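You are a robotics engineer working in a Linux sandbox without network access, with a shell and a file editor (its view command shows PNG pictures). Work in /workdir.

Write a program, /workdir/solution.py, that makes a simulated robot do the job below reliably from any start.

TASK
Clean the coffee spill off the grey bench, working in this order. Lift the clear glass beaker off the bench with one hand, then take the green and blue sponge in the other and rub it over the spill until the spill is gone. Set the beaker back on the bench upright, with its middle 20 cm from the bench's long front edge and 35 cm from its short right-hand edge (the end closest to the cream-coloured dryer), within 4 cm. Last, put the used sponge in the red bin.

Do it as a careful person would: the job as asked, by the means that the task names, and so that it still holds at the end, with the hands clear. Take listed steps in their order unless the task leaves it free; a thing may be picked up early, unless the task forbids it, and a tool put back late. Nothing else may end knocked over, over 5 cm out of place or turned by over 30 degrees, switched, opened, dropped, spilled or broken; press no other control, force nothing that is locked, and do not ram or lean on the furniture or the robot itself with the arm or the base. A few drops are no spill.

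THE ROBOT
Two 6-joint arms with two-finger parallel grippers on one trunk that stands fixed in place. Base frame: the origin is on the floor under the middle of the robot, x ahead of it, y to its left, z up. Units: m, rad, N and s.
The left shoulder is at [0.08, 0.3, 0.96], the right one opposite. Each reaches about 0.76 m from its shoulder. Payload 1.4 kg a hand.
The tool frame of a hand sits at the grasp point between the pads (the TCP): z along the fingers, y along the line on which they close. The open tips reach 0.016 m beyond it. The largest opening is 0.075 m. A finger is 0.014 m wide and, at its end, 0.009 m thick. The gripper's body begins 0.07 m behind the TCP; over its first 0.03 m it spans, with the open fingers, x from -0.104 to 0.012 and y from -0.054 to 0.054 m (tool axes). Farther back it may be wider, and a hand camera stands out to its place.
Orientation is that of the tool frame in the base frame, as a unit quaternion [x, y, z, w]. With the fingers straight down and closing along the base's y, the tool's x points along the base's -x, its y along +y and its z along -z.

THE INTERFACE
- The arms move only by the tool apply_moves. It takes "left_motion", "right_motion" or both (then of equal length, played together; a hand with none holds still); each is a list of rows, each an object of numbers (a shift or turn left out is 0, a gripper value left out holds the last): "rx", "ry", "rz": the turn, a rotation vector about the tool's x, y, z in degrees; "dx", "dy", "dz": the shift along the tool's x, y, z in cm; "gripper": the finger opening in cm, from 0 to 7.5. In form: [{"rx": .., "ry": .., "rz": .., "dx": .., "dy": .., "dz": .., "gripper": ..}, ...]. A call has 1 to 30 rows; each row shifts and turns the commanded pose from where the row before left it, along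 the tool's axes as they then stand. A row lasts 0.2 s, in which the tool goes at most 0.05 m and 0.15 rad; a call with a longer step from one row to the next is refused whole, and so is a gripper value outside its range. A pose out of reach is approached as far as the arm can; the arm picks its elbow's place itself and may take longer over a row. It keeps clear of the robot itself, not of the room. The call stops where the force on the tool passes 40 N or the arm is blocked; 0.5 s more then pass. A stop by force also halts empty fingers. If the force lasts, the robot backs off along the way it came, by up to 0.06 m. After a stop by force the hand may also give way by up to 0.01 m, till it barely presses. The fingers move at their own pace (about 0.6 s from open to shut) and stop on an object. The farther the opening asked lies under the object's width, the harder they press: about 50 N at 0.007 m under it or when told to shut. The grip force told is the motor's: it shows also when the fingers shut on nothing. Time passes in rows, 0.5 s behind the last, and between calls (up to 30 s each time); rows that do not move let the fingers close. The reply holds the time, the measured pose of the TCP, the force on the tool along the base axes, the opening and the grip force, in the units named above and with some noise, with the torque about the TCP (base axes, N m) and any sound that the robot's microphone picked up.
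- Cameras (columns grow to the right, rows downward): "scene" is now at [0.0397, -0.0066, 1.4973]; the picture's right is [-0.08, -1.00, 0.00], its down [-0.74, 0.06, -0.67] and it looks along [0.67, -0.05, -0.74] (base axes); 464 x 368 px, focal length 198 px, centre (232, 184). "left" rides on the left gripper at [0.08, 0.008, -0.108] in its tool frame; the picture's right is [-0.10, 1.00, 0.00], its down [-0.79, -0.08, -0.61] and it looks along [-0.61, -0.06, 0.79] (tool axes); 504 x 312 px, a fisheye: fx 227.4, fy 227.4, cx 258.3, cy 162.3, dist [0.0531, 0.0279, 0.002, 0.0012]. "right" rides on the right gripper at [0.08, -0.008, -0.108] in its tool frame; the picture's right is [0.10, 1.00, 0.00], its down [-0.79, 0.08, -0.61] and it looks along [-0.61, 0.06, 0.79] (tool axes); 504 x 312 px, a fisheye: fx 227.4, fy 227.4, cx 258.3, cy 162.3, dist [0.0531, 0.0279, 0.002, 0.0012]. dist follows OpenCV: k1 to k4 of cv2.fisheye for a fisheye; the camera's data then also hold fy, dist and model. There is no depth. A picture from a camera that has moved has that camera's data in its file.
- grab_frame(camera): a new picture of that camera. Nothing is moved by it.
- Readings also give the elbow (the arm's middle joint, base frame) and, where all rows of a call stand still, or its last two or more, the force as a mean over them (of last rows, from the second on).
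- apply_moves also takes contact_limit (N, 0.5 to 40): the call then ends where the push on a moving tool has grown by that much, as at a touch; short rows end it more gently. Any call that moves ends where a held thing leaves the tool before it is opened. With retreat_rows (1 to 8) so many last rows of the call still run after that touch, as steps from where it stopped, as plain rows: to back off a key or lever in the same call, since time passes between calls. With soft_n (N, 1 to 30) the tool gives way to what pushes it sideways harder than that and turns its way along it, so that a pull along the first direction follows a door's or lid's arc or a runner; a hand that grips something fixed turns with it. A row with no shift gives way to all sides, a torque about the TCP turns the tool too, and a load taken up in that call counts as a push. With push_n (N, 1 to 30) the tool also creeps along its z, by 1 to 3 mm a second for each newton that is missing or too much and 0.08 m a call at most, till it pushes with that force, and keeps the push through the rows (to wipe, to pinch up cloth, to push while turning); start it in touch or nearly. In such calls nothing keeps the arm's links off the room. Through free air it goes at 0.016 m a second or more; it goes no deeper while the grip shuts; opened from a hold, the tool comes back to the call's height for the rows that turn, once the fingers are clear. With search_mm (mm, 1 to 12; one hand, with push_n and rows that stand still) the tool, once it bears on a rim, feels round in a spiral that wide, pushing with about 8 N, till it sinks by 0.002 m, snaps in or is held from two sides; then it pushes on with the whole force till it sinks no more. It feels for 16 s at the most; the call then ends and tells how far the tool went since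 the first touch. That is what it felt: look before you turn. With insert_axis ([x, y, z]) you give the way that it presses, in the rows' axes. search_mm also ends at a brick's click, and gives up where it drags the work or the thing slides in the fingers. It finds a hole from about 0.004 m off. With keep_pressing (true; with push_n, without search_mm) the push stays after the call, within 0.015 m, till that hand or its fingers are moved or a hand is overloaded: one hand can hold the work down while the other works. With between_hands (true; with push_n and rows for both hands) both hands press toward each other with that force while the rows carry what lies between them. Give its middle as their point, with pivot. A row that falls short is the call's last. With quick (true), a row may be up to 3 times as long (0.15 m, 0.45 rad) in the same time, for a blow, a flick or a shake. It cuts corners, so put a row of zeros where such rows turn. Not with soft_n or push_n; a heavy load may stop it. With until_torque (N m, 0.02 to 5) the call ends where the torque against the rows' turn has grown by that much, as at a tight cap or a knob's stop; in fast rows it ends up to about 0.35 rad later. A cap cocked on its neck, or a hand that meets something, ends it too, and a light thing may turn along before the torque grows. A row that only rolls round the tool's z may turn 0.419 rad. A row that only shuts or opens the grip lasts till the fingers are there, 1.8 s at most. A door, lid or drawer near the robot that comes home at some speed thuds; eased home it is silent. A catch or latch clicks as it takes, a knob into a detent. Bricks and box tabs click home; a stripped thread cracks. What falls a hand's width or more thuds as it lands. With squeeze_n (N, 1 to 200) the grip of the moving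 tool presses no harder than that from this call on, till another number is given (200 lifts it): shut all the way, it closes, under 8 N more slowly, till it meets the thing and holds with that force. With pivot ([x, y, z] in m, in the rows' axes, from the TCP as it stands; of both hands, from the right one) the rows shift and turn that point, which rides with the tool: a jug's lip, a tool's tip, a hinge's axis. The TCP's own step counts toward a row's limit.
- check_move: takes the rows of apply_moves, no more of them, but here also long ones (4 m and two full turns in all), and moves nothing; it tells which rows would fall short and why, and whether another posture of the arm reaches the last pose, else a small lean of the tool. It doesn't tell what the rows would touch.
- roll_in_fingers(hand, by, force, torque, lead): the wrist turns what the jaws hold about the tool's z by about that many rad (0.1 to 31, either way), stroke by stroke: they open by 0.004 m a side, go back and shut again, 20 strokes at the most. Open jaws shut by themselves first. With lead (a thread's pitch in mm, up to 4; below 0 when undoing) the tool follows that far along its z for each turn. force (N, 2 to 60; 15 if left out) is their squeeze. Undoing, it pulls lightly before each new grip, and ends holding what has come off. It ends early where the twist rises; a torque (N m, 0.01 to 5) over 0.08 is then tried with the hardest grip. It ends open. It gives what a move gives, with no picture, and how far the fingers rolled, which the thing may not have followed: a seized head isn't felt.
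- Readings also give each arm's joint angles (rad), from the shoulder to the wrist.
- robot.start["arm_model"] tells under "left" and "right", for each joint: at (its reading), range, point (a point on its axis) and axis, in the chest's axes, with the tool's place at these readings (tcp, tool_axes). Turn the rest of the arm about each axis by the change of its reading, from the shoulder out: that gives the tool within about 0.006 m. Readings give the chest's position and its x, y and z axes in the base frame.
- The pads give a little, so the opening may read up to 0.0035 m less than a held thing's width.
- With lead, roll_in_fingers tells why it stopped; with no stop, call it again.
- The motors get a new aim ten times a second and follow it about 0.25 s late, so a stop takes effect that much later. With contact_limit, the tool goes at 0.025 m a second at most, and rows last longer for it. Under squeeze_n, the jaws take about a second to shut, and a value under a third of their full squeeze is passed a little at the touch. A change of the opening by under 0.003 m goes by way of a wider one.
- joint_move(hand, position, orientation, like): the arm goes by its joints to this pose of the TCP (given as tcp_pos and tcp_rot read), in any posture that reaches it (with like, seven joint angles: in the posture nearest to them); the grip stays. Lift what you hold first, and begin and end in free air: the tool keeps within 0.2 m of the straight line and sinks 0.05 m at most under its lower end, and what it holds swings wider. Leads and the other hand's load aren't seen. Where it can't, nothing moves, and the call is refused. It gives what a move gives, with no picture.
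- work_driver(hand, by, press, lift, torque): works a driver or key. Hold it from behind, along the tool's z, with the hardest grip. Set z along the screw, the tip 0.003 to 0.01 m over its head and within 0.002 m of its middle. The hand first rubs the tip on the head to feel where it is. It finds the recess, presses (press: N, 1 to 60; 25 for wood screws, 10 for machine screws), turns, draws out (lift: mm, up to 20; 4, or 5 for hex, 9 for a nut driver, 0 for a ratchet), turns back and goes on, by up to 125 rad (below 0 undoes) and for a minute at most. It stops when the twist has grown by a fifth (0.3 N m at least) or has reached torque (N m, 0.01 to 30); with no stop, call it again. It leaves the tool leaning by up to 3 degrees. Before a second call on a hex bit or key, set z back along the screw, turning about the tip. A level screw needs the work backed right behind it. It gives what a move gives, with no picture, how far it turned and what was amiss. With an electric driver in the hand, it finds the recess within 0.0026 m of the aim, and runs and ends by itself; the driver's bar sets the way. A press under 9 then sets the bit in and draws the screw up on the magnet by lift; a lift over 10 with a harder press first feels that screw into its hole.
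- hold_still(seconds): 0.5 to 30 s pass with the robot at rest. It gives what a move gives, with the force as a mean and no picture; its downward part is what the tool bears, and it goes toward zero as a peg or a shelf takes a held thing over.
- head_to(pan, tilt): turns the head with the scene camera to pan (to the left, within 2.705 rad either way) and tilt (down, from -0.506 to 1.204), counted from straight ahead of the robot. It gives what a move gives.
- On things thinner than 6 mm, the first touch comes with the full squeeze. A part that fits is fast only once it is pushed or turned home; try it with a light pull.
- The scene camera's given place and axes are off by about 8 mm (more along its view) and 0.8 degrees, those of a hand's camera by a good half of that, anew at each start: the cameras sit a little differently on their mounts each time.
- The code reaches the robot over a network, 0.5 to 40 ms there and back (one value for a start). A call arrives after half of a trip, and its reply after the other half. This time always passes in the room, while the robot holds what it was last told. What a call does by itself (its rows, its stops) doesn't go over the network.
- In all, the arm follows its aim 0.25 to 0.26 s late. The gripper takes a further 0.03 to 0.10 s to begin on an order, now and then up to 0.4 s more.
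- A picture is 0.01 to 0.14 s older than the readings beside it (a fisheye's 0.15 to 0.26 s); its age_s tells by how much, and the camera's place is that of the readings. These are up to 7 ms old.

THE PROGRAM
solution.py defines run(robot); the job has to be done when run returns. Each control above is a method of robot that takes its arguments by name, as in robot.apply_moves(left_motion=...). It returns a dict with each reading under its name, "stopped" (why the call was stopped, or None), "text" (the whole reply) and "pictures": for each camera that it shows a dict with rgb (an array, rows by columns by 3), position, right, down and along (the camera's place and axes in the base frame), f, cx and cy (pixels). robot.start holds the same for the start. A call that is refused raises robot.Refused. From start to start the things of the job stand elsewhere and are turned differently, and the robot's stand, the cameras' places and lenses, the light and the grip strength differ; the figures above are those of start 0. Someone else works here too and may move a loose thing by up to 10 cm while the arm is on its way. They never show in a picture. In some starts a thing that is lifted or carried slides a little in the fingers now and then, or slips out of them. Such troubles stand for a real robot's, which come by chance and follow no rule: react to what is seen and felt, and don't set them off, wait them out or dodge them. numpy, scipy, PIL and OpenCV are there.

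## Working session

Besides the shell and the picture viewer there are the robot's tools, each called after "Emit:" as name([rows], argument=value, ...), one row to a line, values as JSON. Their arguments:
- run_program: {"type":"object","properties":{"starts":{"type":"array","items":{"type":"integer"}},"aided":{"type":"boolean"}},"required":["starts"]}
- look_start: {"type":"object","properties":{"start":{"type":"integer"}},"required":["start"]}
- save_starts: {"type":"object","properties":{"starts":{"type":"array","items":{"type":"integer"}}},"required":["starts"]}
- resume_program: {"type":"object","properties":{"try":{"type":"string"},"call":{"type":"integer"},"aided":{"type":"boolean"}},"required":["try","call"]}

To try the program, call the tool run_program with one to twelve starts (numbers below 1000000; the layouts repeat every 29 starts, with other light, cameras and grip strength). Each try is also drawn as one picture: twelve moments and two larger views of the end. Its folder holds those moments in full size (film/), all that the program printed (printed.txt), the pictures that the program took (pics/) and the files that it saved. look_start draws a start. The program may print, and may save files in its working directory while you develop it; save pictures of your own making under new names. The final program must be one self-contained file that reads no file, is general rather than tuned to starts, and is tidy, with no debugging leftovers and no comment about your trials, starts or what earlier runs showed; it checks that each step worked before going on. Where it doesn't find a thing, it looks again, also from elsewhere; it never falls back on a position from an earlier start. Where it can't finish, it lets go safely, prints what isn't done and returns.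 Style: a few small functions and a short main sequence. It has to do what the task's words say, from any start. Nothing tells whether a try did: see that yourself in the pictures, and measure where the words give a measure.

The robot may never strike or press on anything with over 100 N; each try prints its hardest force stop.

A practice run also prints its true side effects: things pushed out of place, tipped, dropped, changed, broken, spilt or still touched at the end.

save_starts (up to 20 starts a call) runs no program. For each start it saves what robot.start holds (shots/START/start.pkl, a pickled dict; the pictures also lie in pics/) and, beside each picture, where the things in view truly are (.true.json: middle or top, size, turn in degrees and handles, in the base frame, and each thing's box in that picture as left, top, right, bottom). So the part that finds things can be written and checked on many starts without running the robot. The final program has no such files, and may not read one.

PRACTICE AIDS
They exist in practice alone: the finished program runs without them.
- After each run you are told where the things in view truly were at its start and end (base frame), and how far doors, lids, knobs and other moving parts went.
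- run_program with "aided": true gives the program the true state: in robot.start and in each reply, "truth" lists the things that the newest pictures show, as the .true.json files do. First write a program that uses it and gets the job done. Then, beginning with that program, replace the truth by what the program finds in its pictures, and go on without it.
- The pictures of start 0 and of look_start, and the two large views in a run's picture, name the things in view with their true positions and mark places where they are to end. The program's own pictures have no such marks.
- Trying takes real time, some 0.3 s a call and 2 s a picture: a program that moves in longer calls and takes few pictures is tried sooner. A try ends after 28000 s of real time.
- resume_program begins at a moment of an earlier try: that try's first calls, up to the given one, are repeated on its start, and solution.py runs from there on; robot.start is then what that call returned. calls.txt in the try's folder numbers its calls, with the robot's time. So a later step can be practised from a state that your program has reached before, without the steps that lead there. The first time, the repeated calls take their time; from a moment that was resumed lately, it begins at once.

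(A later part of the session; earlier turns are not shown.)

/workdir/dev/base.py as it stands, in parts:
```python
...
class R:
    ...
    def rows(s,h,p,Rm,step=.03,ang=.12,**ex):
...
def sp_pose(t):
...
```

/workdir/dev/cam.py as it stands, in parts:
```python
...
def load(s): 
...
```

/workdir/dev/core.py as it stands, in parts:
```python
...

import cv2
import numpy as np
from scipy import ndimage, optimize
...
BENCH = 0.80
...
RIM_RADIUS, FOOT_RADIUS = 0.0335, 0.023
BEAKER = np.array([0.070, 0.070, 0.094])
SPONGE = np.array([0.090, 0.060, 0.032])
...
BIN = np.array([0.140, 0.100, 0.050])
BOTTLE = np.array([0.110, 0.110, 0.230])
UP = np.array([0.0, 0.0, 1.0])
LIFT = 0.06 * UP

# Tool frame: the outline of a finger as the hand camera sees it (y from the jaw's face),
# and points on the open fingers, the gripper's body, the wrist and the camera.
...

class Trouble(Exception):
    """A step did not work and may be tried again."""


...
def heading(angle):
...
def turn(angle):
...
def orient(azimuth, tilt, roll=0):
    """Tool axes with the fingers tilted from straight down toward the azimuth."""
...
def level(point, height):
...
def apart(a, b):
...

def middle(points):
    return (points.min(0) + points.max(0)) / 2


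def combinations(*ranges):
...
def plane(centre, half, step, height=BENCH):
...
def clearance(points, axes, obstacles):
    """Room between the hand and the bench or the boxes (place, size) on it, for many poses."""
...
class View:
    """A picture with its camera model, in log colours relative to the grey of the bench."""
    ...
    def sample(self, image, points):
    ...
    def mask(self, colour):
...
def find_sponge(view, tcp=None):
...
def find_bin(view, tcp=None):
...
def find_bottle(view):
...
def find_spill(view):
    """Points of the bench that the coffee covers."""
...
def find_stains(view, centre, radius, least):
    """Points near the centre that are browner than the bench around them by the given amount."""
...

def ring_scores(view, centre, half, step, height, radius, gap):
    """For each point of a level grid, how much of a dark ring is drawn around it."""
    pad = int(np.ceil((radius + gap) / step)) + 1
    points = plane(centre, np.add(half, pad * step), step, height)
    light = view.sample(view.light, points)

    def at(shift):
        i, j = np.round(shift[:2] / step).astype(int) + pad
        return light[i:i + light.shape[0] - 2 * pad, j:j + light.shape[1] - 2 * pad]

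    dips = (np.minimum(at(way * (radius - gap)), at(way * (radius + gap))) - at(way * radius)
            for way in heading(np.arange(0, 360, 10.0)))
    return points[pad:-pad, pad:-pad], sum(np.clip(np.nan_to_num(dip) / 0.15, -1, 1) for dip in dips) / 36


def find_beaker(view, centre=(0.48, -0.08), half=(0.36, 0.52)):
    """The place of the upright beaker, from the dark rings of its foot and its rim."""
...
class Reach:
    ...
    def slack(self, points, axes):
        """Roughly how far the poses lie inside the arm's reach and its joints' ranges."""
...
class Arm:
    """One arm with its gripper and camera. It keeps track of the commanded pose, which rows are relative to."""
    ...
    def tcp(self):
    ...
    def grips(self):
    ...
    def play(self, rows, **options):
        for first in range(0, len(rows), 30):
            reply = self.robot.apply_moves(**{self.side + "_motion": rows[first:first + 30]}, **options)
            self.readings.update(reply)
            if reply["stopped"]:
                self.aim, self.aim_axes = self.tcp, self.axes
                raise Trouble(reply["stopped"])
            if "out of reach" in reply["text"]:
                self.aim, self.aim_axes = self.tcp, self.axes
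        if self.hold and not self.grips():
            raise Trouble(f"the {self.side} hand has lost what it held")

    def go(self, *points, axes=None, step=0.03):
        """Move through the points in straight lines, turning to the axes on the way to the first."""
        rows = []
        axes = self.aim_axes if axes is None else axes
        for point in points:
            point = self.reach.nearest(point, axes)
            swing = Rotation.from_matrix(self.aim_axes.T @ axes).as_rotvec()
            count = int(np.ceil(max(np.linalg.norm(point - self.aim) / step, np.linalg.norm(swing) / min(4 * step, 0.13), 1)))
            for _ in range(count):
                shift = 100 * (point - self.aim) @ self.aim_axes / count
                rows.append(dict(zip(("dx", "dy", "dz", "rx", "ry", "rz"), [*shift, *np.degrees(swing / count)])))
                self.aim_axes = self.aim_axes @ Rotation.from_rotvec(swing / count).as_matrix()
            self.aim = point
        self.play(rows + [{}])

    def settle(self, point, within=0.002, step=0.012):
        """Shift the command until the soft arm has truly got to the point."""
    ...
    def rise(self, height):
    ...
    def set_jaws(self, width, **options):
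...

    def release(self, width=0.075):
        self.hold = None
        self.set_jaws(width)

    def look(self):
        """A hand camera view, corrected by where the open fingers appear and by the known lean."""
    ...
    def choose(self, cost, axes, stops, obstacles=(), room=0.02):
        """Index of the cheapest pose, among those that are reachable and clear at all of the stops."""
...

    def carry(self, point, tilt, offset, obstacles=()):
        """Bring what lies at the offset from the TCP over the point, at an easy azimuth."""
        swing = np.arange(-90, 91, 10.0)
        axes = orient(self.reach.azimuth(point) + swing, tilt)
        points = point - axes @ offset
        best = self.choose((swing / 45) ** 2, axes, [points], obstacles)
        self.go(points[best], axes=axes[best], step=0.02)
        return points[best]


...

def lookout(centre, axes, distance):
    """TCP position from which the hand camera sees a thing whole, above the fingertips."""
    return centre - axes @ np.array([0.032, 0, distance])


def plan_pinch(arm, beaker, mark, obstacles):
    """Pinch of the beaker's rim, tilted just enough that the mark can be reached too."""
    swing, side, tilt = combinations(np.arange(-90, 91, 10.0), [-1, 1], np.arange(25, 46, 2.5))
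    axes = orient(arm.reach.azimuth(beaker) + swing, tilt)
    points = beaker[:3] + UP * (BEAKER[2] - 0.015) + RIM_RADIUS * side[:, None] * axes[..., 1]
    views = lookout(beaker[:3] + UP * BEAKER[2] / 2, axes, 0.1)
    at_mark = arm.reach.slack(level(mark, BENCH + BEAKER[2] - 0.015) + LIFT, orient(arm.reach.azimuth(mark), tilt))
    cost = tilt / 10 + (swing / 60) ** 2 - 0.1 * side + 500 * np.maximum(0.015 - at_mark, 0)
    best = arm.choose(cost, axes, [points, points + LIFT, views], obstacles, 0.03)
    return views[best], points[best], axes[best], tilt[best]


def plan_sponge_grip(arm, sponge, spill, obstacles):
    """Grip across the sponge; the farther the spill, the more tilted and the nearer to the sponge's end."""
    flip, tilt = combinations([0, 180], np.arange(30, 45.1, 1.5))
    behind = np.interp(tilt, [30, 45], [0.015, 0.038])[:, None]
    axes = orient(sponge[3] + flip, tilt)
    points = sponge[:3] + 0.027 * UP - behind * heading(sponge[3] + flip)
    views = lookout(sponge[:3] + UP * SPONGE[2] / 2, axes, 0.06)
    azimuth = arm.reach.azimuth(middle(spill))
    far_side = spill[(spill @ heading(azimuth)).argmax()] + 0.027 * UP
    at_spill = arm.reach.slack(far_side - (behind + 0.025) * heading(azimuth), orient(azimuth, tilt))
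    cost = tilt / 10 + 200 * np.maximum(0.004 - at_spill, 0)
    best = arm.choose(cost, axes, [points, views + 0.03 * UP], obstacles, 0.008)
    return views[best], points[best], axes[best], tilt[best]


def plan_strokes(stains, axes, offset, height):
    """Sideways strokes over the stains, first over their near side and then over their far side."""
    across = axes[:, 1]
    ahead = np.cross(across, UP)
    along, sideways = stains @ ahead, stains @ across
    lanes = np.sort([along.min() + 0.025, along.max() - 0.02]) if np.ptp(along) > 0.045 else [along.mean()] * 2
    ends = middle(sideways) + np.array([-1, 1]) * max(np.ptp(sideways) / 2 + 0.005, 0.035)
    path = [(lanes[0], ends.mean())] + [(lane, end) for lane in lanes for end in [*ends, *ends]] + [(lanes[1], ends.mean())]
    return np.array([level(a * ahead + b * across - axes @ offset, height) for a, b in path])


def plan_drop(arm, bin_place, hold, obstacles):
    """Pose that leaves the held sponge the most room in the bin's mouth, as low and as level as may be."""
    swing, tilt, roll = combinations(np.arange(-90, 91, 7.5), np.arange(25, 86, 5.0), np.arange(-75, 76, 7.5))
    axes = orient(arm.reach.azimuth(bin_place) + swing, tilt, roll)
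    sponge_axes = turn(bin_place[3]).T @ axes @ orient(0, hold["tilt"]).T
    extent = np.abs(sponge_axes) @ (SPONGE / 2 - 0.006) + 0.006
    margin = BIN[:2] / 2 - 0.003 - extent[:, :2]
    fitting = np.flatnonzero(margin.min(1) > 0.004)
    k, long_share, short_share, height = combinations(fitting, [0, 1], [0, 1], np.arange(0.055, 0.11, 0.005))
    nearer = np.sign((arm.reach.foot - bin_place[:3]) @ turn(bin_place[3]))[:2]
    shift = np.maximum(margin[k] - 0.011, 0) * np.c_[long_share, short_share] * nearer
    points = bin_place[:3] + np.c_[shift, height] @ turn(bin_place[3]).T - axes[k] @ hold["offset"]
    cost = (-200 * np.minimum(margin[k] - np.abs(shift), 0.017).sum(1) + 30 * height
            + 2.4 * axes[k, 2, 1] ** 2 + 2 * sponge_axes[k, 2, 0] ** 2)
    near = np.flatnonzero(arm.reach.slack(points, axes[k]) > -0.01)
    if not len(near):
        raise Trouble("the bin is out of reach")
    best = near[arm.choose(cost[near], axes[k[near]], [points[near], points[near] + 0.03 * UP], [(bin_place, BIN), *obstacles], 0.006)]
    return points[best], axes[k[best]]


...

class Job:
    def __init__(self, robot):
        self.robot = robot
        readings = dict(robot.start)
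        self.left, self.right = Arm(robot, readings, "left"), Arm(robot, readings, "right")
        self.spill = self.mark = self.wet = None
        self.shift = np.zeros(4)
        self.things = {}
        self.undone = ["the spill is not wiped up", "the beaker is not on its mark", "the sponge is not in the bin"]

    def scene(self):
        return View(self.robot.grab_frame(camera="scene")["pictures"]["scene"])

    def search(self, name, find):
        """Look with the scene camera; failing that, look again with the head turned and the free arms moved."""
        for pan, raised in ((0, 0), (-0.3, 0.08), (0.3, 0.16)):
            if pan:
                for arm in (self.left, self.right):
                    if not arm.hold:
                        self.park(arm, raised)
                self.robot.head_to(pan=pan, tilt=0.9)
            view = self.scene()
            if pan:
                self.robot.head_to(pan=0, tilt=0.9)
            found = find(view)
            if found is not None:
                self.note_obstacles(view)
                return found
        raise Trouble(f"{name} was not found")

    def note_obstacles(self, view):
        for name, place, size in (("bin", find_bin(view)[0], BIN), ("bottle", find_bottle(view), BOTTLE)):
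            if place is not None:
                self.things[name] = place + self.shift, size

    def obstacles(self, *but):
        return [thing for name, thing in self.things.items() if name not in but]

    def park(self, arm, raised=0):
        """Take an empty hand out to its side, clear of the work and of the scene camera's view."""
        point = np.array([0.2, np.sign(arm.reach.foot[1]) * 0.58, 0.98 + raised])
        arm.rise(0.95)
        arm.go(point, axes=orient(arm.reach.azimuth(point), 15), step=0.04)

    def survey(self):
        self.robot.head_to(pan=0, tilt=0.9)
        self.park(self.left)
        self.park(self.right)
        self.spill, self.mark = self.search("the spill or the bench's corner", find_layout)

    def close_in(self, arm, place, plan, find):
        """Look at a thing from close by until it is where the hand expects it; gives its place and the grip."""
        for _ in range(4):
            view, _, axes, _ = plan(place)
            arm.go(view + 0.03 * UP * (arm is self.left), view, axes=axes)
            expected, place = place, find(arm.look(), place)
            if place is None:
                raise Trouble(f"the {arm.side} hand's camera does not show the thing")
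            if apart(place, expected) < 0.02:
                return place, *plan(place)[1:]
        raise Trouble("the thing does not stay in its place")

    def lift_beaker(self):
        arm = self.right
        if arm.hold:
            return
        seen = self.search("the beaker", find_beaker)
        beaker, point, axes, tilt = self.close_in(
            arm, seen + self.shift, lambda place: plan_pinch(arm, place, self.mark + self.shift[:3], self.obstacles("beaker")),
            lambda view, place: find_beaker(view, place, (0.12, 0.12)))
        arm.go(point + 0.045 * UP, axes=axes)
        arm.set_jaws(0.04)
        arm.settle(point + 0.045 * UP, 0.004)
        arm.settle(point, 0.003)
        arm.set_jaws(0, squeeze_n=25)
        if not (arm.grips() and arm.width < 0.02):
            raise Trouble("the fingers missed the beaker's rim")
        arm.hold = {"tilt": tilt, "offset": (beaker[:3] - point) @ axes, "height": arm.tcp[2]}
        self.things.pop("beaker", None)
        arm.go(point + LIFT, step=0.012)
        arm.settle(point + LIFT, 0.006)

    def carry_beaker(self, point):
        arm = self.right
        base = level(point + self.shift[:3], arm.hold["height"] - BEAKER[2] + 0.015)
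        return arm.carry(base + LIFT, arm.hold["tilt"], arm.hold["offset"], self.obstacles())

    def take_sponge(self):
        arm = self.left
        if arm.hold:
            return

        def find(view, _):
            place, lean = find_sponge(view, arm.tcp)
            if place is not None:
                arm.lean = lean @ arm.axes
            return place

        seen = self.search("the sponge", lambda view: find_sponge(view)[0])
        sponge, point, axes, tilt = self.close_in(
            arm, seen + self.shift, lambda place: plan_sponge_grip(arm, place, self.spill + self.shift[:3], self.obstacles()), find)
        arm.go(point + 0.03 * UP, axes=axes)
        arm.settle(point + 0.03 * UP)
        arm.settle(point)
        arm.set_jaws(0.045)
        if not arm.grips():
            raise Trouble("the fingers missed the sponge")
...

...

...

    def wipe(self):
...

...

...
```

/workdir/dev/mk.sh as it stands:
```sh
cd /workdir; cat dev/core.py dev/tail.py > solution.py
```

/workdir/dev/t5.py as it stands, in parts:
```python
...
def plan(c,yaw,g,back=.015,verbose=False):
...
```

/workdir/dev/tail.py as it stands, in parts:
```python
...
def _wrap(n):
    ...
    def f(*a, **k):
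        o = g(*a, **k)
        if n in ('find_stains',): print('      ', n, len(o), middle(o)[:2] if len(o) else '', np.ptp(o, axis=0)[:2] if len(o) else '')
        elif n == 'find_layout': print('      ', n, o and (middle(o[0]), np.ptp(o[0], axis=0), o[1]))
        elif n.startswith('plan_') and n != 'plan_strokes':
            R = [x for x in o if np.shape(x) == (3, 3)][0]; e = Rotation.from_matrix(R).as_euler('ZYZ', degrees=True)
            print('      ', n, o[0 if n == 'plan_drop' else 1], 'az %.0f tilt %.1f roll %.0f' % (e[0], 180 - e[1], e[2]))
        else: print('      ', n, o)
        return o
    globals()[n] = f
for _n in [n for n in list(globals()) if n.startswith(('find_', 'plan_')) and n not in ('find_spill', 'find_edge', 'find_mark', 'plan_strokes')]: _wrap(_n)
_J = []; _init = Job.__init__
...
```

```bash
cd /workdir && cp dev/core.py dev/core_v1.py && python3 - <<'EOF'
s=open('dev/core.py').read()
def rep(a,b,n=1):
    global s
    assert s.count(a)==n,(a,s.count(a))
    s=s.replace(a,b)
rep('import cv2\n','from collections import namedtuple\n\nimport cv2\n')
rep('''

class Trouble(Exception):''','''
# The TCP looks from the lookout, looks again from the hover and then goes down to the point.
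Approach = namedtuple("Approach", "lookout hover point axes tilt jaws")
# What a hand holds: the fingers' tilt and the TCP's place when it was taken, and its middle in the tool frame.
Hold = namedtuple("Hold", "tilt point axes offset")


class Trouble(Exception):''')
rep('''def middle(points):''','''def displacement(a, b):
    return apart(a, b) + 0.04 * abs(np.sin(np.radians(a[3] - b[3])))


def middle(points):''')
rep('''def ring_scores(''','''def sponge_in_bin(view, bin_place):
    """Whether the sponge's colours fill a good part of the bin's mouth."""
    mouth = plane((0, 0), BIN[:2] / 2 - 0.01, 0.004, 0.04) @ turn(bin_place[3]).T + bin_place[:3]
    return np.nanmean(view.sample(view.mask("green") | view.mask("blue"), mouth)) > 0.25


def ring_scores(''')
rep('''            reply = self.robot.apply_moves(**{self.side + "_motion": rows[first:first + 30]}, **options)
            self.readings.update(reply)
            if reply["stopped"]:
                self.aim, self.aim_axes = self.tcp, self.axes
                raise Trouble(reply["stopped"])
            if "out of reach" in reply["text"]:
                self.aim, self.aim_axes = self.tcp, self.axes
''','''            try:
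                reply = self.robot.apply_moves(**{self.side + "_motion": rows[first:first + 30]}, **options)
            except self.robot.Refused as refusal:
                reply = {"stopped": str(refusal)}
            self.readings.update(reply)
            if reply["stopped"] or "out of reach" in reply["text"]:
                self.aim, self.aim_axes = self.tcp, self.axes
            if reply["stopped"]:
                raise Trouble(reply["stopped"])
''')
rep('def go(self, *points, axes=None, step=0.03):','def go(self, *points, axes=None, step=0.03, jaws=None):')
rep('''        self.play(rows + [{}])
''','''        if jaws:
            rows[0]["gripper"] = 100 * jaws
        self.play(rows + [{}])
''')
rep('''    def carry(self, point, tilt, offset, obstacles=()):
        """Bring what lies at the offset from the TCP over the point, at an easy azimuth."""
        swing = np.arange(-90, 91, 10.0)
        axes = orient(self.reach.azimuth(point) + swing, tilt)
        points = point - axes @ offset
        best = self.choose((swing / 45) ** 2, axes, [points], obstacles)
        self.go(points[best], axes=axes[best], step=0.02)
        return points[best]
''','''    def carry(self, spot, lift, obstacles):
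        """Bring the held thing over the spot, at an easy azimuth; gives the TCP position that sets it down."""
        swing = np.arange(-90, 91, 10.0)
        axes = orient(self.reach.azimuth(spot) + swing, self.hold.tilt)
        points = spot - axes @ self.hold.offset
        points[:, 2] = self.hold.point[2]
        best = self.choose((swing / 45) ** 2, axes, [points + lift * UP], obstacles)
        self.go(points[best] + lift * UP, axes=axes[best], step=0.02)
        return points[best]

    def take(self, approach, centre, width, **options):
        """Go down from the hover, close the jaws and note how the thing lies in the hand."""
        self.settle(approach.point, 0.003)
        self.set_jaws(width, **options)
        if not self.grips():
            raise Trouble(f"the {self.side} fingers closed on nothing")
        self.hold = Hold(approach.tilt, self.tcp, approach.axes, (centre - self.tcp) @ self.axes)

    def put_down(self, point, opening):
        """From above the point, ease the held thing onto the bench, let go and lift the hand clear."""
        self.go(point + 0.02 * UP, step=0.015)
        self.go(level(self.aim + point - self.tcp, point[2] + 0.02), step=0.01)
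        self.go(level(self.aim, point[2] - 0.012), step=0.006)
        self.release(opening)
        self.go(self.aim + 0.09 * UP, step=0.015)
''')
a=s.index('def lookout(');b=s.index('def plan_strokes(')
s=s[:a]+'''def plan_pinch(arm, beaker, mark, obstacles):
    """Pinch of the beaker's rim, tilted just enough that the mark can be reached too."""
    swing, side, tilt = combinations(np.arange(-90, 91, 10.0), [-1, 1], np.arange(25, 46, 2.5))
    azimuth, height = arm.reach.azimuth(beaker) + swing, BEAKER[2] - 0.015
    axes = orient(azimuth, tilt)
    points = beaker[:3] + height * UP + RIM_RADIUS * side[:, None] * axes[..., 1] - 0.009 * heading(azimuth)
    hovers = points + 0.045 * UP - 0.012 * heading(azimuth)
    lookouts = beaker[:3] + UP * BEAKER[2] / 2 - axes @ [0.032, 0, 0.1]
    at_mark = arm.reach.slack(mark + (height + LIFT) * UP, orient(arm.reach.azimuth(mark), tilt))
    cost = tilt / 10 + (swing / 60) ** 2 - 0.1 * side + 500 * np.maximum(0.01 - at_mark, 0)
    best = arm.choose(cost, axes, [points, points + LIFT * UP, lookouts], obstacles, 0.03)
    return Approach(lookouts[best], hovers[best], points[best], axes[best], tilt[best], PINCH_OPENING)


def plan_sponge_grip(arm, sponge, spill, obstacles):
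    """Grip across the sponge; the farther the spill, the more tilted and the nearer to the sponge's end."""
    flip, tilt = combinations([0, 180], np.arange(30, 45.1, 1.5))
    behind = np.interp(tilt, [30, 45], [0.015, 0.038])[:, None]
    axes = orient(sponge[3] + flip, tilt)
    points = sponge[:3] + 0.027 * UP - behind * heading(sponge[3] + flip)
    lookouts = sponge[:3] + UP * SPONGE[2] / 2 - axes @ [0.018, 0, 0.075]
    azimuth = arm.reach.azimuth(middle(spill))
    far_side = spill[(spill @ heading(azimuth)).argmax()] + 0.027 * UP
    at_spill = arm.reach.slack(far_side - (behind + 0.025) * heading(azimuth), orient(azimuth, tilt))
    cost = tilt / 10 + 200 * np.maximum(0.004 - at_spill, 0)
    best = arm.choose(cost, axes, [points, lookouts + 0.02 * UP], obstacles, 0.008)
    return Approach(lookouts[best], points[best] + 0.03 * UP, points[best], axes[best], tilt[best], OPEN)


'''+s[b:]
rep('''def plan_strokes(stains, axes, offset, height):''','''def plan_strokes(stains, axes, hold):''')
rep('axes @ offset, height) for a, b in path])','axes @ hold.offset, hold.point[2]) for a, b in path])')
rep('def plan_drop(arm, bin_place, hold, obstacles):','def plan_drop(arm, bin_place, obstacles):')
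rep('orient(0, hold["tilt"]).T','orient(0, arm.hold.tilt).T')
rep('axes[k] @ hold["offset"]','axes[k] @ arm.hold.offset')
rep('''    near = np.flatnonzero(arm.reach.slack(points, axes[k]) > -0.01)
    if not len(near):
        raise Trouble("the bin is out of reach")
    best = near[arm.choose(cost[near], axes[k[near]], [points[near], points[near] + 0.03 * UP], [(bin_place, BIN), *obstacles], 0.006)]
    return points[best], axes[k[best]]
''','''    likely = np.argsort(cost + 500 * np.maximum(0.006 - arm.reach.slack(points, axes[k]), 0))[:3000]
    cost, points, axes, tilt = cost[likely], points[likely], axes[k[likely]], tilt[k[likely]]
    best = arm.choose(cost, axes, [points, points + 0.03 * UP], [(bin_place, BIN), *obstacles], 0.006)
    hover = points[best] + 0.025 * UP
    return Approach(hover + 0.025 * UP - 0.025 * heading(arm.reach.azimuth(hover)), hover, points[best], axes[best], tilt[best], None)
''')
rep('LIFT = 0.06 * UP\n','LIFT = 0.06\nOPEN, PINCH_OPENING = 0.075, 0.04\n')
rep('def release(self, width=0.075):','def release(self, width=OPEN):')
a=s.index('class Job:')
s=s[:a]+'''class Job:
    """The steps of the job, each of which raises Trouble if it did not work and can then be run again."""

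    def __init__(self, robot):
        self.robot = robot
        readings = dict(robot.start)
        self.left, self.right = Arm(robot, readings, "left"), Arm(robot, readings, "right")
        self.spill = self.mark = self.wet = None
        self.shift = np.zeros(4)  # from places in the scene camera's view to places that the hands work with
        self.things = {}

    def scene(self):
        return View(self.robot.grab_frame(camera="scene")["pictures"]["scene"])

    def search(self, name, find):
        """Look with the scene camera; failing that, look again with the head turned and the free arms moved."""
        for pan, raised in ((0, 0), (-0.3, 0.08), (0.3, 0.16)):
            if pan:
                for arm in (self.left, self.right):
                    if not arm.hold:
                        self.park(arm, raised)
                self.robot.head_to(pan=pan, tilt=0.9)
            view = self.scene()
            if pan:
                self.robot.head_to(pan=0, tilt=0.9)
            found = find(view)
            if found is not None:
                self.note_obstacles(view)
                return found
        raise Trouble(f"{name} was not found")

    def note_obstacles(self, view):
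        for name, place, size in (("bin", find_bin(view)[0], BIN), ("bottle", find_bottle(view), BOTTLE)):
            if place is not None:
                self.things[name] = place + self.shift, size

    def obstacles(self, *but):
        return [thing for name, thing in self.things.items() if name not in but]

    def park(self, arm, raised=0):
        """Take an empty hand out to its side, clear of the work and of the scene camera's view."""
        point = np.array([0.2, np.sign(arm.reach.foot[1]) * 0.58, 0.98 + raised])
        arm.rise(0.95)
        arm.go(point, axes=orient(arm.reach.azimuth(point), 15), step=0.04, jaws=OPEN)

    def close_in(self, arm, place, plan, find):
        """Go to just above a thing, looking after each move, until it lies where the hand expects it."""
        near = False
        for _ in range(8):
            approach = plan(place)
            if near:
                arm.go(approach.hover, axes=approach.axes, step=0.02, jaws=approach.jaws)
                arm.settle(approach.hover, 0.004)
            else:
                above = level(approach.lookout, max(approach.lookout[2], 0.92))
                arm.go(above, approach.lookout, axes=approach.axes)
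            expected, place = place, find(arm.look(), place)
            if place is None:
                raise Trouble(f"the {arm.side} hand's camera does not show what it went for")
            if near and displacement(place, expected) < 0.009:
                return place, approach._replace(point=approach.point + (place - expected)[:3])
            near = displacement(place, expected) < 0.03
        raise Trouble("the thing does not stay in its place")

    def survey(self):
        self.robot.head_to(pan=0, tilt=0.9)
        self.park(self.left)
        self.park(self.right)
        self.spill, self.mark = self.search("the spill or the bench's corner", find_layout)

    def lift_beaker(self):
        arm = self.right
        if arm.hold:
            return
        self.things.pop("beaker", None)
        beaker, approach = self.close_in(
            arm, self.search("the beaker", find_beaker) + self.shift,
            lambda place: plan_pinch(arm, place, self.mark + self.shift[:3], self.obstacles()),
            lambda view, place: find_beaker(view, place, (0.12, 0.12)))
        arm.take(approach, beaker[:3] + UP * BEAKER[2] / 2, 0, squeeze_n=25)
        arm.go(arm.aim + (LIFT + 0.01) * UP, step=0.012)

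    def take_sponge(self):
        arm = self.left
        if arm.hold:
            return

        def find(view, _):
            place, lean = find_sponge(view, arm.tcp)
            if place is not None:
                arm.lean = lean @ arm.axes
            return place

        sponge, approach = self.close_in(
            arm, self.search("the sponge", lambda view: find_sponge(view)[0]) + self.shift,
            lambda place: plan_sponge_grip(arm, place, self.spill + self.shift[:3], self.obstacles()), find)
        arm.take(approach, sponge[:3] + UP * SPONGE[2] / 2, 0.045)
        arm.go(level(arm.aim, 0.91), step=0.015)

    def view_spill(self):
        centre = middle(self.spill) + self.shift[:3]
        azimuth = self.left.reach.azimuth(centre)
        self.left.go(level(centre - 0.05 * heading(azimuth), 0.905), axes=orient(azimuth, 45), step=0.025)
        return self.left.look()

    def rub(self, stains, press):
        arm = self.left
        axes = orient(arm.reach.azimuth(middle(stains)), arm.hold.tilt)
        path = plan_strokes(stains, axes, arm.hold)
        arm.go(path[0] + 0.04 * UP, path[0] + 0.012 * UP, axes=axes, step=0.02)
        lag = np.clip(arm.tcp[2] - arm.aim[2], 0, 0.012)
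        for part in np.array_split(path - (lag + press) * UP, 3):
            arm.go(*part, step=0.015)
            if not self.right.grips():
                raise Trouble("the beaker has slipped out")
        arm.go(arm.aim + 0.07 * UP, step=0.02)

    def wipe(self):
        self.lift_beaker()
        self.right.carry(self.mark + self.shift[:3] + [-0.07, -0.21, 0], LIFT, self.obstacles())
        self.take_sponge()
        view = self.view_spill()
        if self.wet is None:
            centre = middle(self.spill)
            wet = find_stains(view, centre, 0.09, 0.4)
            if len(wet) < 300:
                raise Trouble("the hand camera does not show the spill")
            self.wet, self.shift[:2] = wet, (middle(wet) - centre)[:2]
        stains = self.wet
        for attempt in range(6):
            self.rub(stains, 0.012 + 0.002 * attempt)
            stains = find_stains(self.view_spill(), middle(self.wet), 0.075, 0.08)
            if len(stains) < 3:
                if attempt:
                    return
                stains = self.wet
        raise Trouble("some coffee is left")

    def clear_left_hand(self):
        if self.left.hold:
            self.left.carry(np.array([self.mark[0] - 0.06, 0.46, BENCH]), 0.075, self.obstacles())
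        else:
            self.park(self.left)

    def set_beaker(self):
        arm = self.right
        self.clear_left_hand()
        self.lift_beaker()
        arm.put_down(arm.carry(self.mark + self.shift[:3], LIFT, self.obstacles()), PINCH_OPENING)
        self.park(arm)
        beaker = self.search("the beaker", find_beaker)
        self.things["beaker"] = beaker + self.shift, BEAKER
        if apart(beaker, self.mark) > 0.022:
            raise Trouble("the beaker stands off its mark")

    def bin_sponge(self):
        arm = self.left
        if not arm.hold:
            self.take_sponge()
            self.clear_left_hand()
        _, approach = self.close_in(
            arm, self.search("the red bin", lambda view: find_bin(view)[0]) + self.shift,
            lambda place: plan_drop(arm, place, self.obstacles("bin")), lambda view, _: find_bin(view, arm.tcp)[0])
        arm.settle(approach.point, 0.003)
        arm.release()
        arm.go(arm.aim + 0.05 * UP, step=0.02)
        self.park(arm)
        bin_place = self.search("the red bin", lambda view: find_bin(view)[0])
        if not sponge_in_bin(self.scene(), bin_place):
            raise Trouble("the sponge has missed the bin")

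    def back_off(self):
        """After a trouble: lift what is still held, and take empty hands away."""
        for arm, opening in ((self.left, OPEN), (self.right, PINCH_OPENING)):
            if arm.hold and arm.grips():
                arm.go(level(arm.aim, max(arm.hold.point[2] + LIFT, arm.tcp[2])), step=0.015)
            else:
                arm.release(opening)
                self.park(arm)
        if self.left.hold:
            self.clear_left_hand()

    def let_go(self):
        """Put what is still held back where it was taken, and take the hands away."""
        for arm, opening in ((self.left, OPEN), (self.right, PINCH_OPENING)):
            if arm.hold:
                arm.go(arm.hold.point + LIFT * UP, axes=arm.hold.axes, step=0.02)
                arm.put_down(arm.hold.point, opening)
            self.park(arm)


def persist(job, step, tries=5):
    for attempt in range(tries):
        try:
            if attempt:
                job.back_off()
            step()
            return True
        except Trouble as trouble:
            print(f"{step.__name__}: {trouble}")
    return False


def run(robot):
    job = Job(robot)
    steps = [(job.survey, "finding the spill"), (job.wipe, "wiping up the spill"),
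             (job.set_beaker, "setting the beaker on its mark"), (job.bin_sponge, "putting the sponge in the red bin")]
    while steps and persist(job, steps[0][0]):
        steps.pop(0)
    if steps:
        persist(job, job.let_go)
        print("Not done:", "; ".join(name for _, name in steps))
'''
open('dev/core.py','w').write(s)

t=open('dev/tail.py').read()
a=t.index("            R = [x for x in o");b=t.index("        else: print('      ', n, o)")
t=t[:a]+"""            e = Rotation.from_matrix(o.axes).as_euler('ZYZ', degrees=True)
            print('      ', n, o.point, 'az %.0f tilt %.1f roll %.0f' % (e[0], 180 - e[1], e[2]))
"""+t[b:]
t=t.replace("n.startswith(('find_', 'plan_'))","n.startswith(('find_', 'plan_', 'sponge_in'))")
t=t.replace("        o = g(*a, **k)\n","        o = g(*a, **k)\n        if _tb.extract_stack()[-2].name == 'note_obstacles' and len(_J[0].things) == 2: return o\n")
open('dev/tail.py','w').write(t)
EOF
cat > dev/t13.py <<'EOF'
import sys,os,time;sys.path.insert(0,'dev')
from cam import load
from core import *
from base import sp_pose
np.set_printoptions(precision=3,suppress=True,linewidth=200)
def eul(R):
    e=Rotation.from_matrix(R).as_euler('ZYZ',degrees=True);return e[0],180-e[1],e[2]
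for s in list(range(15))+[44]+list(range(16,29)):
    d,th=load(s)
    class Rb: start=d
    t0=time.time();j=Job(Rb);v=View(d['pictures']['scene']);spill=find_spill(v);mark=middle(spill)-[0,.06,0]
    b=np.array([*th['lab beaker']['centre'][:2],.8,0]);c,az=sp_pose(th['sponge']);sp=np.array([*c[:2],.8,az]);bn=np.array([*th['reject bin']['centre'][:2],.8,th['reject bin']['yaw']+90])
    bo=np.array([*(mark[:2]+[.17,-.27]),.8,0])
    ob=[(bn,BIN),(bo,BOTTLE)]
    for a in(j.left,j.right):
        p=np.array([.2,np.sign(a.reach.foot[1])*.58,.98]);a.aim_axes=orient(a.reach.azimuth(p),15)
    o=f'{s:2d} {mark[:2].round(2)} '
    vw,h,p,R,t,_=plan_pinch(j.right,b,mark,ob);o+='pinch r %.2f sw %4.0f t %.1f side %2d sl %3.0f cl %3.0f'%(apart(b,j.right.reach.foot),eul(R)[0]-j.right.reach.azimuth(b),t,np.sign((p-b[:3])@R[:,1]),1000*j.right.reach.slack(p+LIFT*UP,R),1000*clearance(p[None],R[None],ob)[0])
    vw,h,p,R,t,_=plan_sponge_grip(j.left,sp,spill,ob);o+=' | sponge r %.2f sw %4.0f t %.1f sl %3.0f cl %3.0f'%(apart(sp,j.left.reach.foot),eul(R)[0]-j.left.reach.azimuth(sp),t,1000*j.left.reach.slack(vw+.03*UP,R),1000*clearance(p[None],R[None],ob)[0])
    hold=j.left.hold=Hold(t,p,R,(sp[:3]+UP*.016-p)@R);j.left.aim_axes=orient(20,t);t1=time.time()
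    vw,h,p,R,_,_=plan_drop(j.left,bn,[(np.r_[mark,0],BEAKER)]);e=eul(R);cen=p+R@hold.offset;SA=turn(bn[3]).T@R@orient(0,t).T;loc=(cen-bn[:3])@turn(bn[3])
    m=BIN[:2]/2-.003-(abs(SA)@(SPONGE/2-.006)+.006)[:2]-abs(loc[:2])
    o+=' | drop r %.2f sw %4.0f t %2.0f roll %3.0f z %.3f m %s sl %3.0f cl %3.0f %.1fs'%(apart(bn,j.left.reach.foot),e[0]-j.left.reach.azimuth(bn),e[1],e[2],cen[2],(m*1000).round(),1000*j.left.reach.slack(p+.03*UP,R),1000*clearance(p[None],R[None],ob)[0],time.time()-t1)
    print(o)
EOF
python3 dev/t13.py; sh dev/mk.sh
```

```text
 0 [ 0.58 -0.1 ] pinch r 0.36 sw  -10 t 30.0 side  1 sl 138 cl  63 | sponge r 0.39 sw   41 t 34.5 sl 137 cl  12 | drop r 0.65 sw    0 t 40 roll   0 z 0.865 m [20. 15.] sl   7 cl   9 0.5s
 1 [ 0.38 -0.05] pinch r 0.22 sw  -10 t 25.0 side  1 sl 106 cl  63 | sponge r 0.26 sw   96 t 30.0 sl  15 cl  11 | drop r 0.46 sw   68 t 25 roll   0 z 0.860 m [20. 16.] sl  61 cl   6 0.2s
 2 [ 0.5  -0.03] pinch r 0.35 sw  -10 t 25.0 side  1 sl 122 cl  63 | sponge r 0.37 sw  -11 t 30.0 sl 152 cl  11 | drop r 0.58 sw   60 t 45 roll -22 z 0.875 m [19. 15.] sl  15 cl   7 0.2s
 3 [ 0.58 -0.01] pinch r 0.42 sw  -10 t 37.5 side  1 sl 163 cl  64 | sponge r 0.40 sw  -44 t 30.0 sl 119 cl  11 | drop r 0.59 sw    7 t 30 roll   7 z 0.865 m [22. 16.] sl  10 cl   7 0.2s
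 4 [ 0.58 -0.19] pinch r 0.49 sw  -10 t 25.0 side  1 sl  52 cl  63 | sponge r 0.42 sw  -69 t 45.0 sl  76 cl  13 | drop r 0.68 sw   -0 t 45 roll   0 z 0.860 m [21. 15.] sl   8 cl   7 0.2s
 5 [ 0.54 -0.15] pinch r 0.36 sw  -10 t 25.0 side  1 sl 121 cl  63 | sponge r 0.48 sw  -21 t 33.0 sl 117 cl  11 | drop r 0.65 sw  -45 t 55 roll  30 z 0.885 m [18. 14.] sl  16 cl   9 0.2s
 6 [ 0.43 -0.11] pinch r 0.30 sw  -10 t 25.0 side  1 sl 121 cl  63 | sponge r 0.35 sw   50 t 30.0 sl 112 cl  11 | drop r 0.62 sw    0 t 40 roll   0 z 0.865 m [21. 17.] sl  25 cl   8 0.2s
 7 [ 0.54 -0.15] pinch r 0.38 sw  -10 t 25.0 side  1 sl 119 cl  63 | sponge r 0.38 sw   97 t 34.5 sl  13 cl  12 | drop r 0.66 sw  -38 t 50 roll  38 z 0.885 m [19. 14.] sl   8 cl   9 0.2s
 8 [ 0.52 -0.05] pinch r 0.38 sw  -10 t 25.0 side  1 sl 120 cl  63 | sponge r 0.39 sw    8 t 30.0 sl 152 cl  11 | drop r 0.64 sw  -30 t 40 roll  60 z 0.885 m [20. 15.] sl  14 cl   8 0.3s
 9 [ 0.46 -0.01] pinch r 0.55 sw  -10 t 27.5 side  1 sl   7 cl  61 | sponge r 0.37 sw   64 t 30.0 sl  89 cl  11 | drop r 0.62 sw  -45 t 45 roll  30 z 0.880 m [19. 14.] sl  10 cl   8 0.2s
10 [ 0.58 -0.09] pinch r 0.36 sw  -10 t 30.0 side  1 sl 138 cl  63 | sponge r 0.51 sw   47 t 33.0 sl  56 cl  11 | drop r 0.69 sw    8 t 55 roll  -0 z 0.865 m [20. 15.] sl  24 cl   5 0.2s
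11 [ 0.55 -0.11] pinch r 0.35 sw  -10 t 25.0 side  1 sl 122 cl  63 | sponge r 0.49 sw    2 t 31.5 sl 116 cl  11 | drop r 0.73 sw   38 t 70 roll -53 z 0.895 m [16. 18.] sl  12 cl   6 0.2s
12 [ 0.58 -0.12] pinch r 0.35 sw  -10 t 30.0 side  1 sl 138 cl  63 | sponge r 0.48 sw  -53 t 36.0 sl  87 cl  12 | drop r 0.71 sw  -38 t 65 roll  30 z 0.890 m [17. 15.] sl  10 cl  10 0.3s
13 [0.49 0.01] pinch r 0.41 sw  -10 t 25.0 side  1 sl 115 cl  63 | sponge r 0.35 sw   18 t 30.0 sl 148 cl  11 | drop r 0.63 sw   53 t 60 roll   0 z 0.865 m [22. 17.] sl   8 cl   6 0.3s
14 [ 0.47 -0.03] pinch r 0.40 sw  -10 t 25.0 side  1 sl 118 cl  63 | sponge r 0.42 sw    6 t 30.0 sl 149 cl  11 | drop r 0.58 sw   52 t 35 roll -30 z 0.875 m [22. 15.] sl  12 cl   8 0.3s
44 [ 0.47 -0.04] pinch r 0.32 sw  -10 t 25.0 side  1 sl 122 cl  63 | sponge r 0.34 sw   33 t 30.0 sl 136 cl  11 | drop r 0.57 sw  -45 t 35 roll  -0 z 0.865 m [20. 15.] sl  20 cl   9 0.3s
16 [ 0.59 -0.2 ] pinch r 0.37 sw  -10 t 25.0 side  1 sl 120 cl  63 | sponge r 0.43 sw   28 t 45.0 sl 162 cl  13 | drop r 0.59 sw    8 t 35 roll   0 z 0.855 m [20. 16.] sl  52 cl   7 0.3s
17 [0.57 0.01] pinch r 0.49 sw  -10 t 37.5 side  1 sl 107 cl  64 | sponge r 0.38 sw  -46 t 30.0 sl 118 cl  11 | drop r 0.74 sw   30 t 65 roll -60 z 0.895 m [18. 18.] sl   6 cl   6 0.3s
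18 [ 0.59 -0.09] pinch r 0.50 sw  -10 t 32.5 side  1 sl  79 cl  63 | sponge r 0.45 sw  -51 t 36.0 sl 113 cl  12 | drop r 0.66 sw   15 t 45 roll  -0 z 0.865 m [21. 16.] sl   9 cl   8 0.4s
19 [ 0.57 -0.1 ] pinch r 0.58 sw  -30 t 35.0 side -1 sl  29 cl  31 | sponge r 0.37 sw   11 t 34.5 sl 169 cl  12 | drop r 0.62 sw  -45 t 40 roll  45 z 0.880 m [21. 15.] sl   9 cl   7 0.4s
20 [ 0.58 -0.09] pinch r 0.42 sw  -10 t 30.0 side  1 sl 134 cl  63 | sponge r 0.39 sw   51 t 34.5 sl 117 cl  12 | drop r 0.62 sw  -45 t 40 roll  45 z 0.880 m [21. 14.] sl   6 cl   7 0.4s
21 [ 0.44 -0.04] pinch r 0.31 sw  -10 t 25.0 side  1 sl 122 cl  63 | sponge r 0.30 sw  -47 t 30.0 sl 115 cl  11 | drop r 0.60 sw  -60 t 55 roll  15 z 0.875 m [19. 15.] sl  10 cl   7 0.4s
22 [ 0.53 -0.14] pinch r 0.35 sw  -10 t 25.0 side  1 sl 122 cl  63 | sponge r 0.50 sw  -58 t 31.5 sl  48 cl  11 | drop r 0.63 sw   45 t 50 roll -30 z 0.880 m [19. 15.] sl  18 cl   6 0.4s
23 [ 0.47 -0.1 ] pinch r 0.43 sw    0 t 25.0 side  1 sl 114 cl  41 | sponge r 0.33 sw  -68 t 30.0 sl  83 cl  11 | drop r 0.50 sw  -52 t 25 roll  -0 z 0.860 m [21. 16.] sl  40 cl   6 0.4s
24 [0.54 0.06] pinch r 0.35 sw  -10 t 37.5 side  1 sl 164 cl  64 | sponge r 0.35 sw   41 t 30.0 sl 126 cl  11 | drop r 0.56 sw  -30 t 25 roll  -0 z 0.860 m [20. 15.] sl  12 cl   6 0.3s
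25 [ 0.59 -0.  ] pinch r 0.37 sw  -10 t 40.0 side  1 sl 174 cl  64 | sponge r 0.37 sw  -56 t 30.0 sl 102 cl  11 | drop r 0.54 sw   -8 t 25 roll   0 z 0.860 m [20. 15.] sl  40 cl   6 0.2s
26 [ 0.53 -0.04] pinch r 0.34 sw  -10 t 27.5 side  1 sl 130 cl  63 | sponge r 0.43 sw    9 t 30.0 sl 147 cl  11 | drop r 0.69 sw  -37 t 65 roll   0 z 0.870 m [23. 17.] sl  15 cl  10 0.2s
27 [ 0.42 -0.06] pinch r 0.35 sw  -10 t 25.0 side  1 sl 122 cl  63 | sponge r 0.38 sw   86 t 30.0 sl  46 cl  11 | drop r 0.53 sw  -22 t 25 roll   0 z 0.860 m [21. 16.] sl  38 cl   6 0.2s
28 [0.43 0.01] pinch r 0.33 sw  -10 t 25.0 side  1 sl 122 cl  63 | sponge r 0.43 sw   38 t 30.0 sl 122 cl  11 | drop r 0.45 sw  -15 t 25 roll   0 z 0.860 m [20. 15.] sl 121 cl   6 0.2s
```

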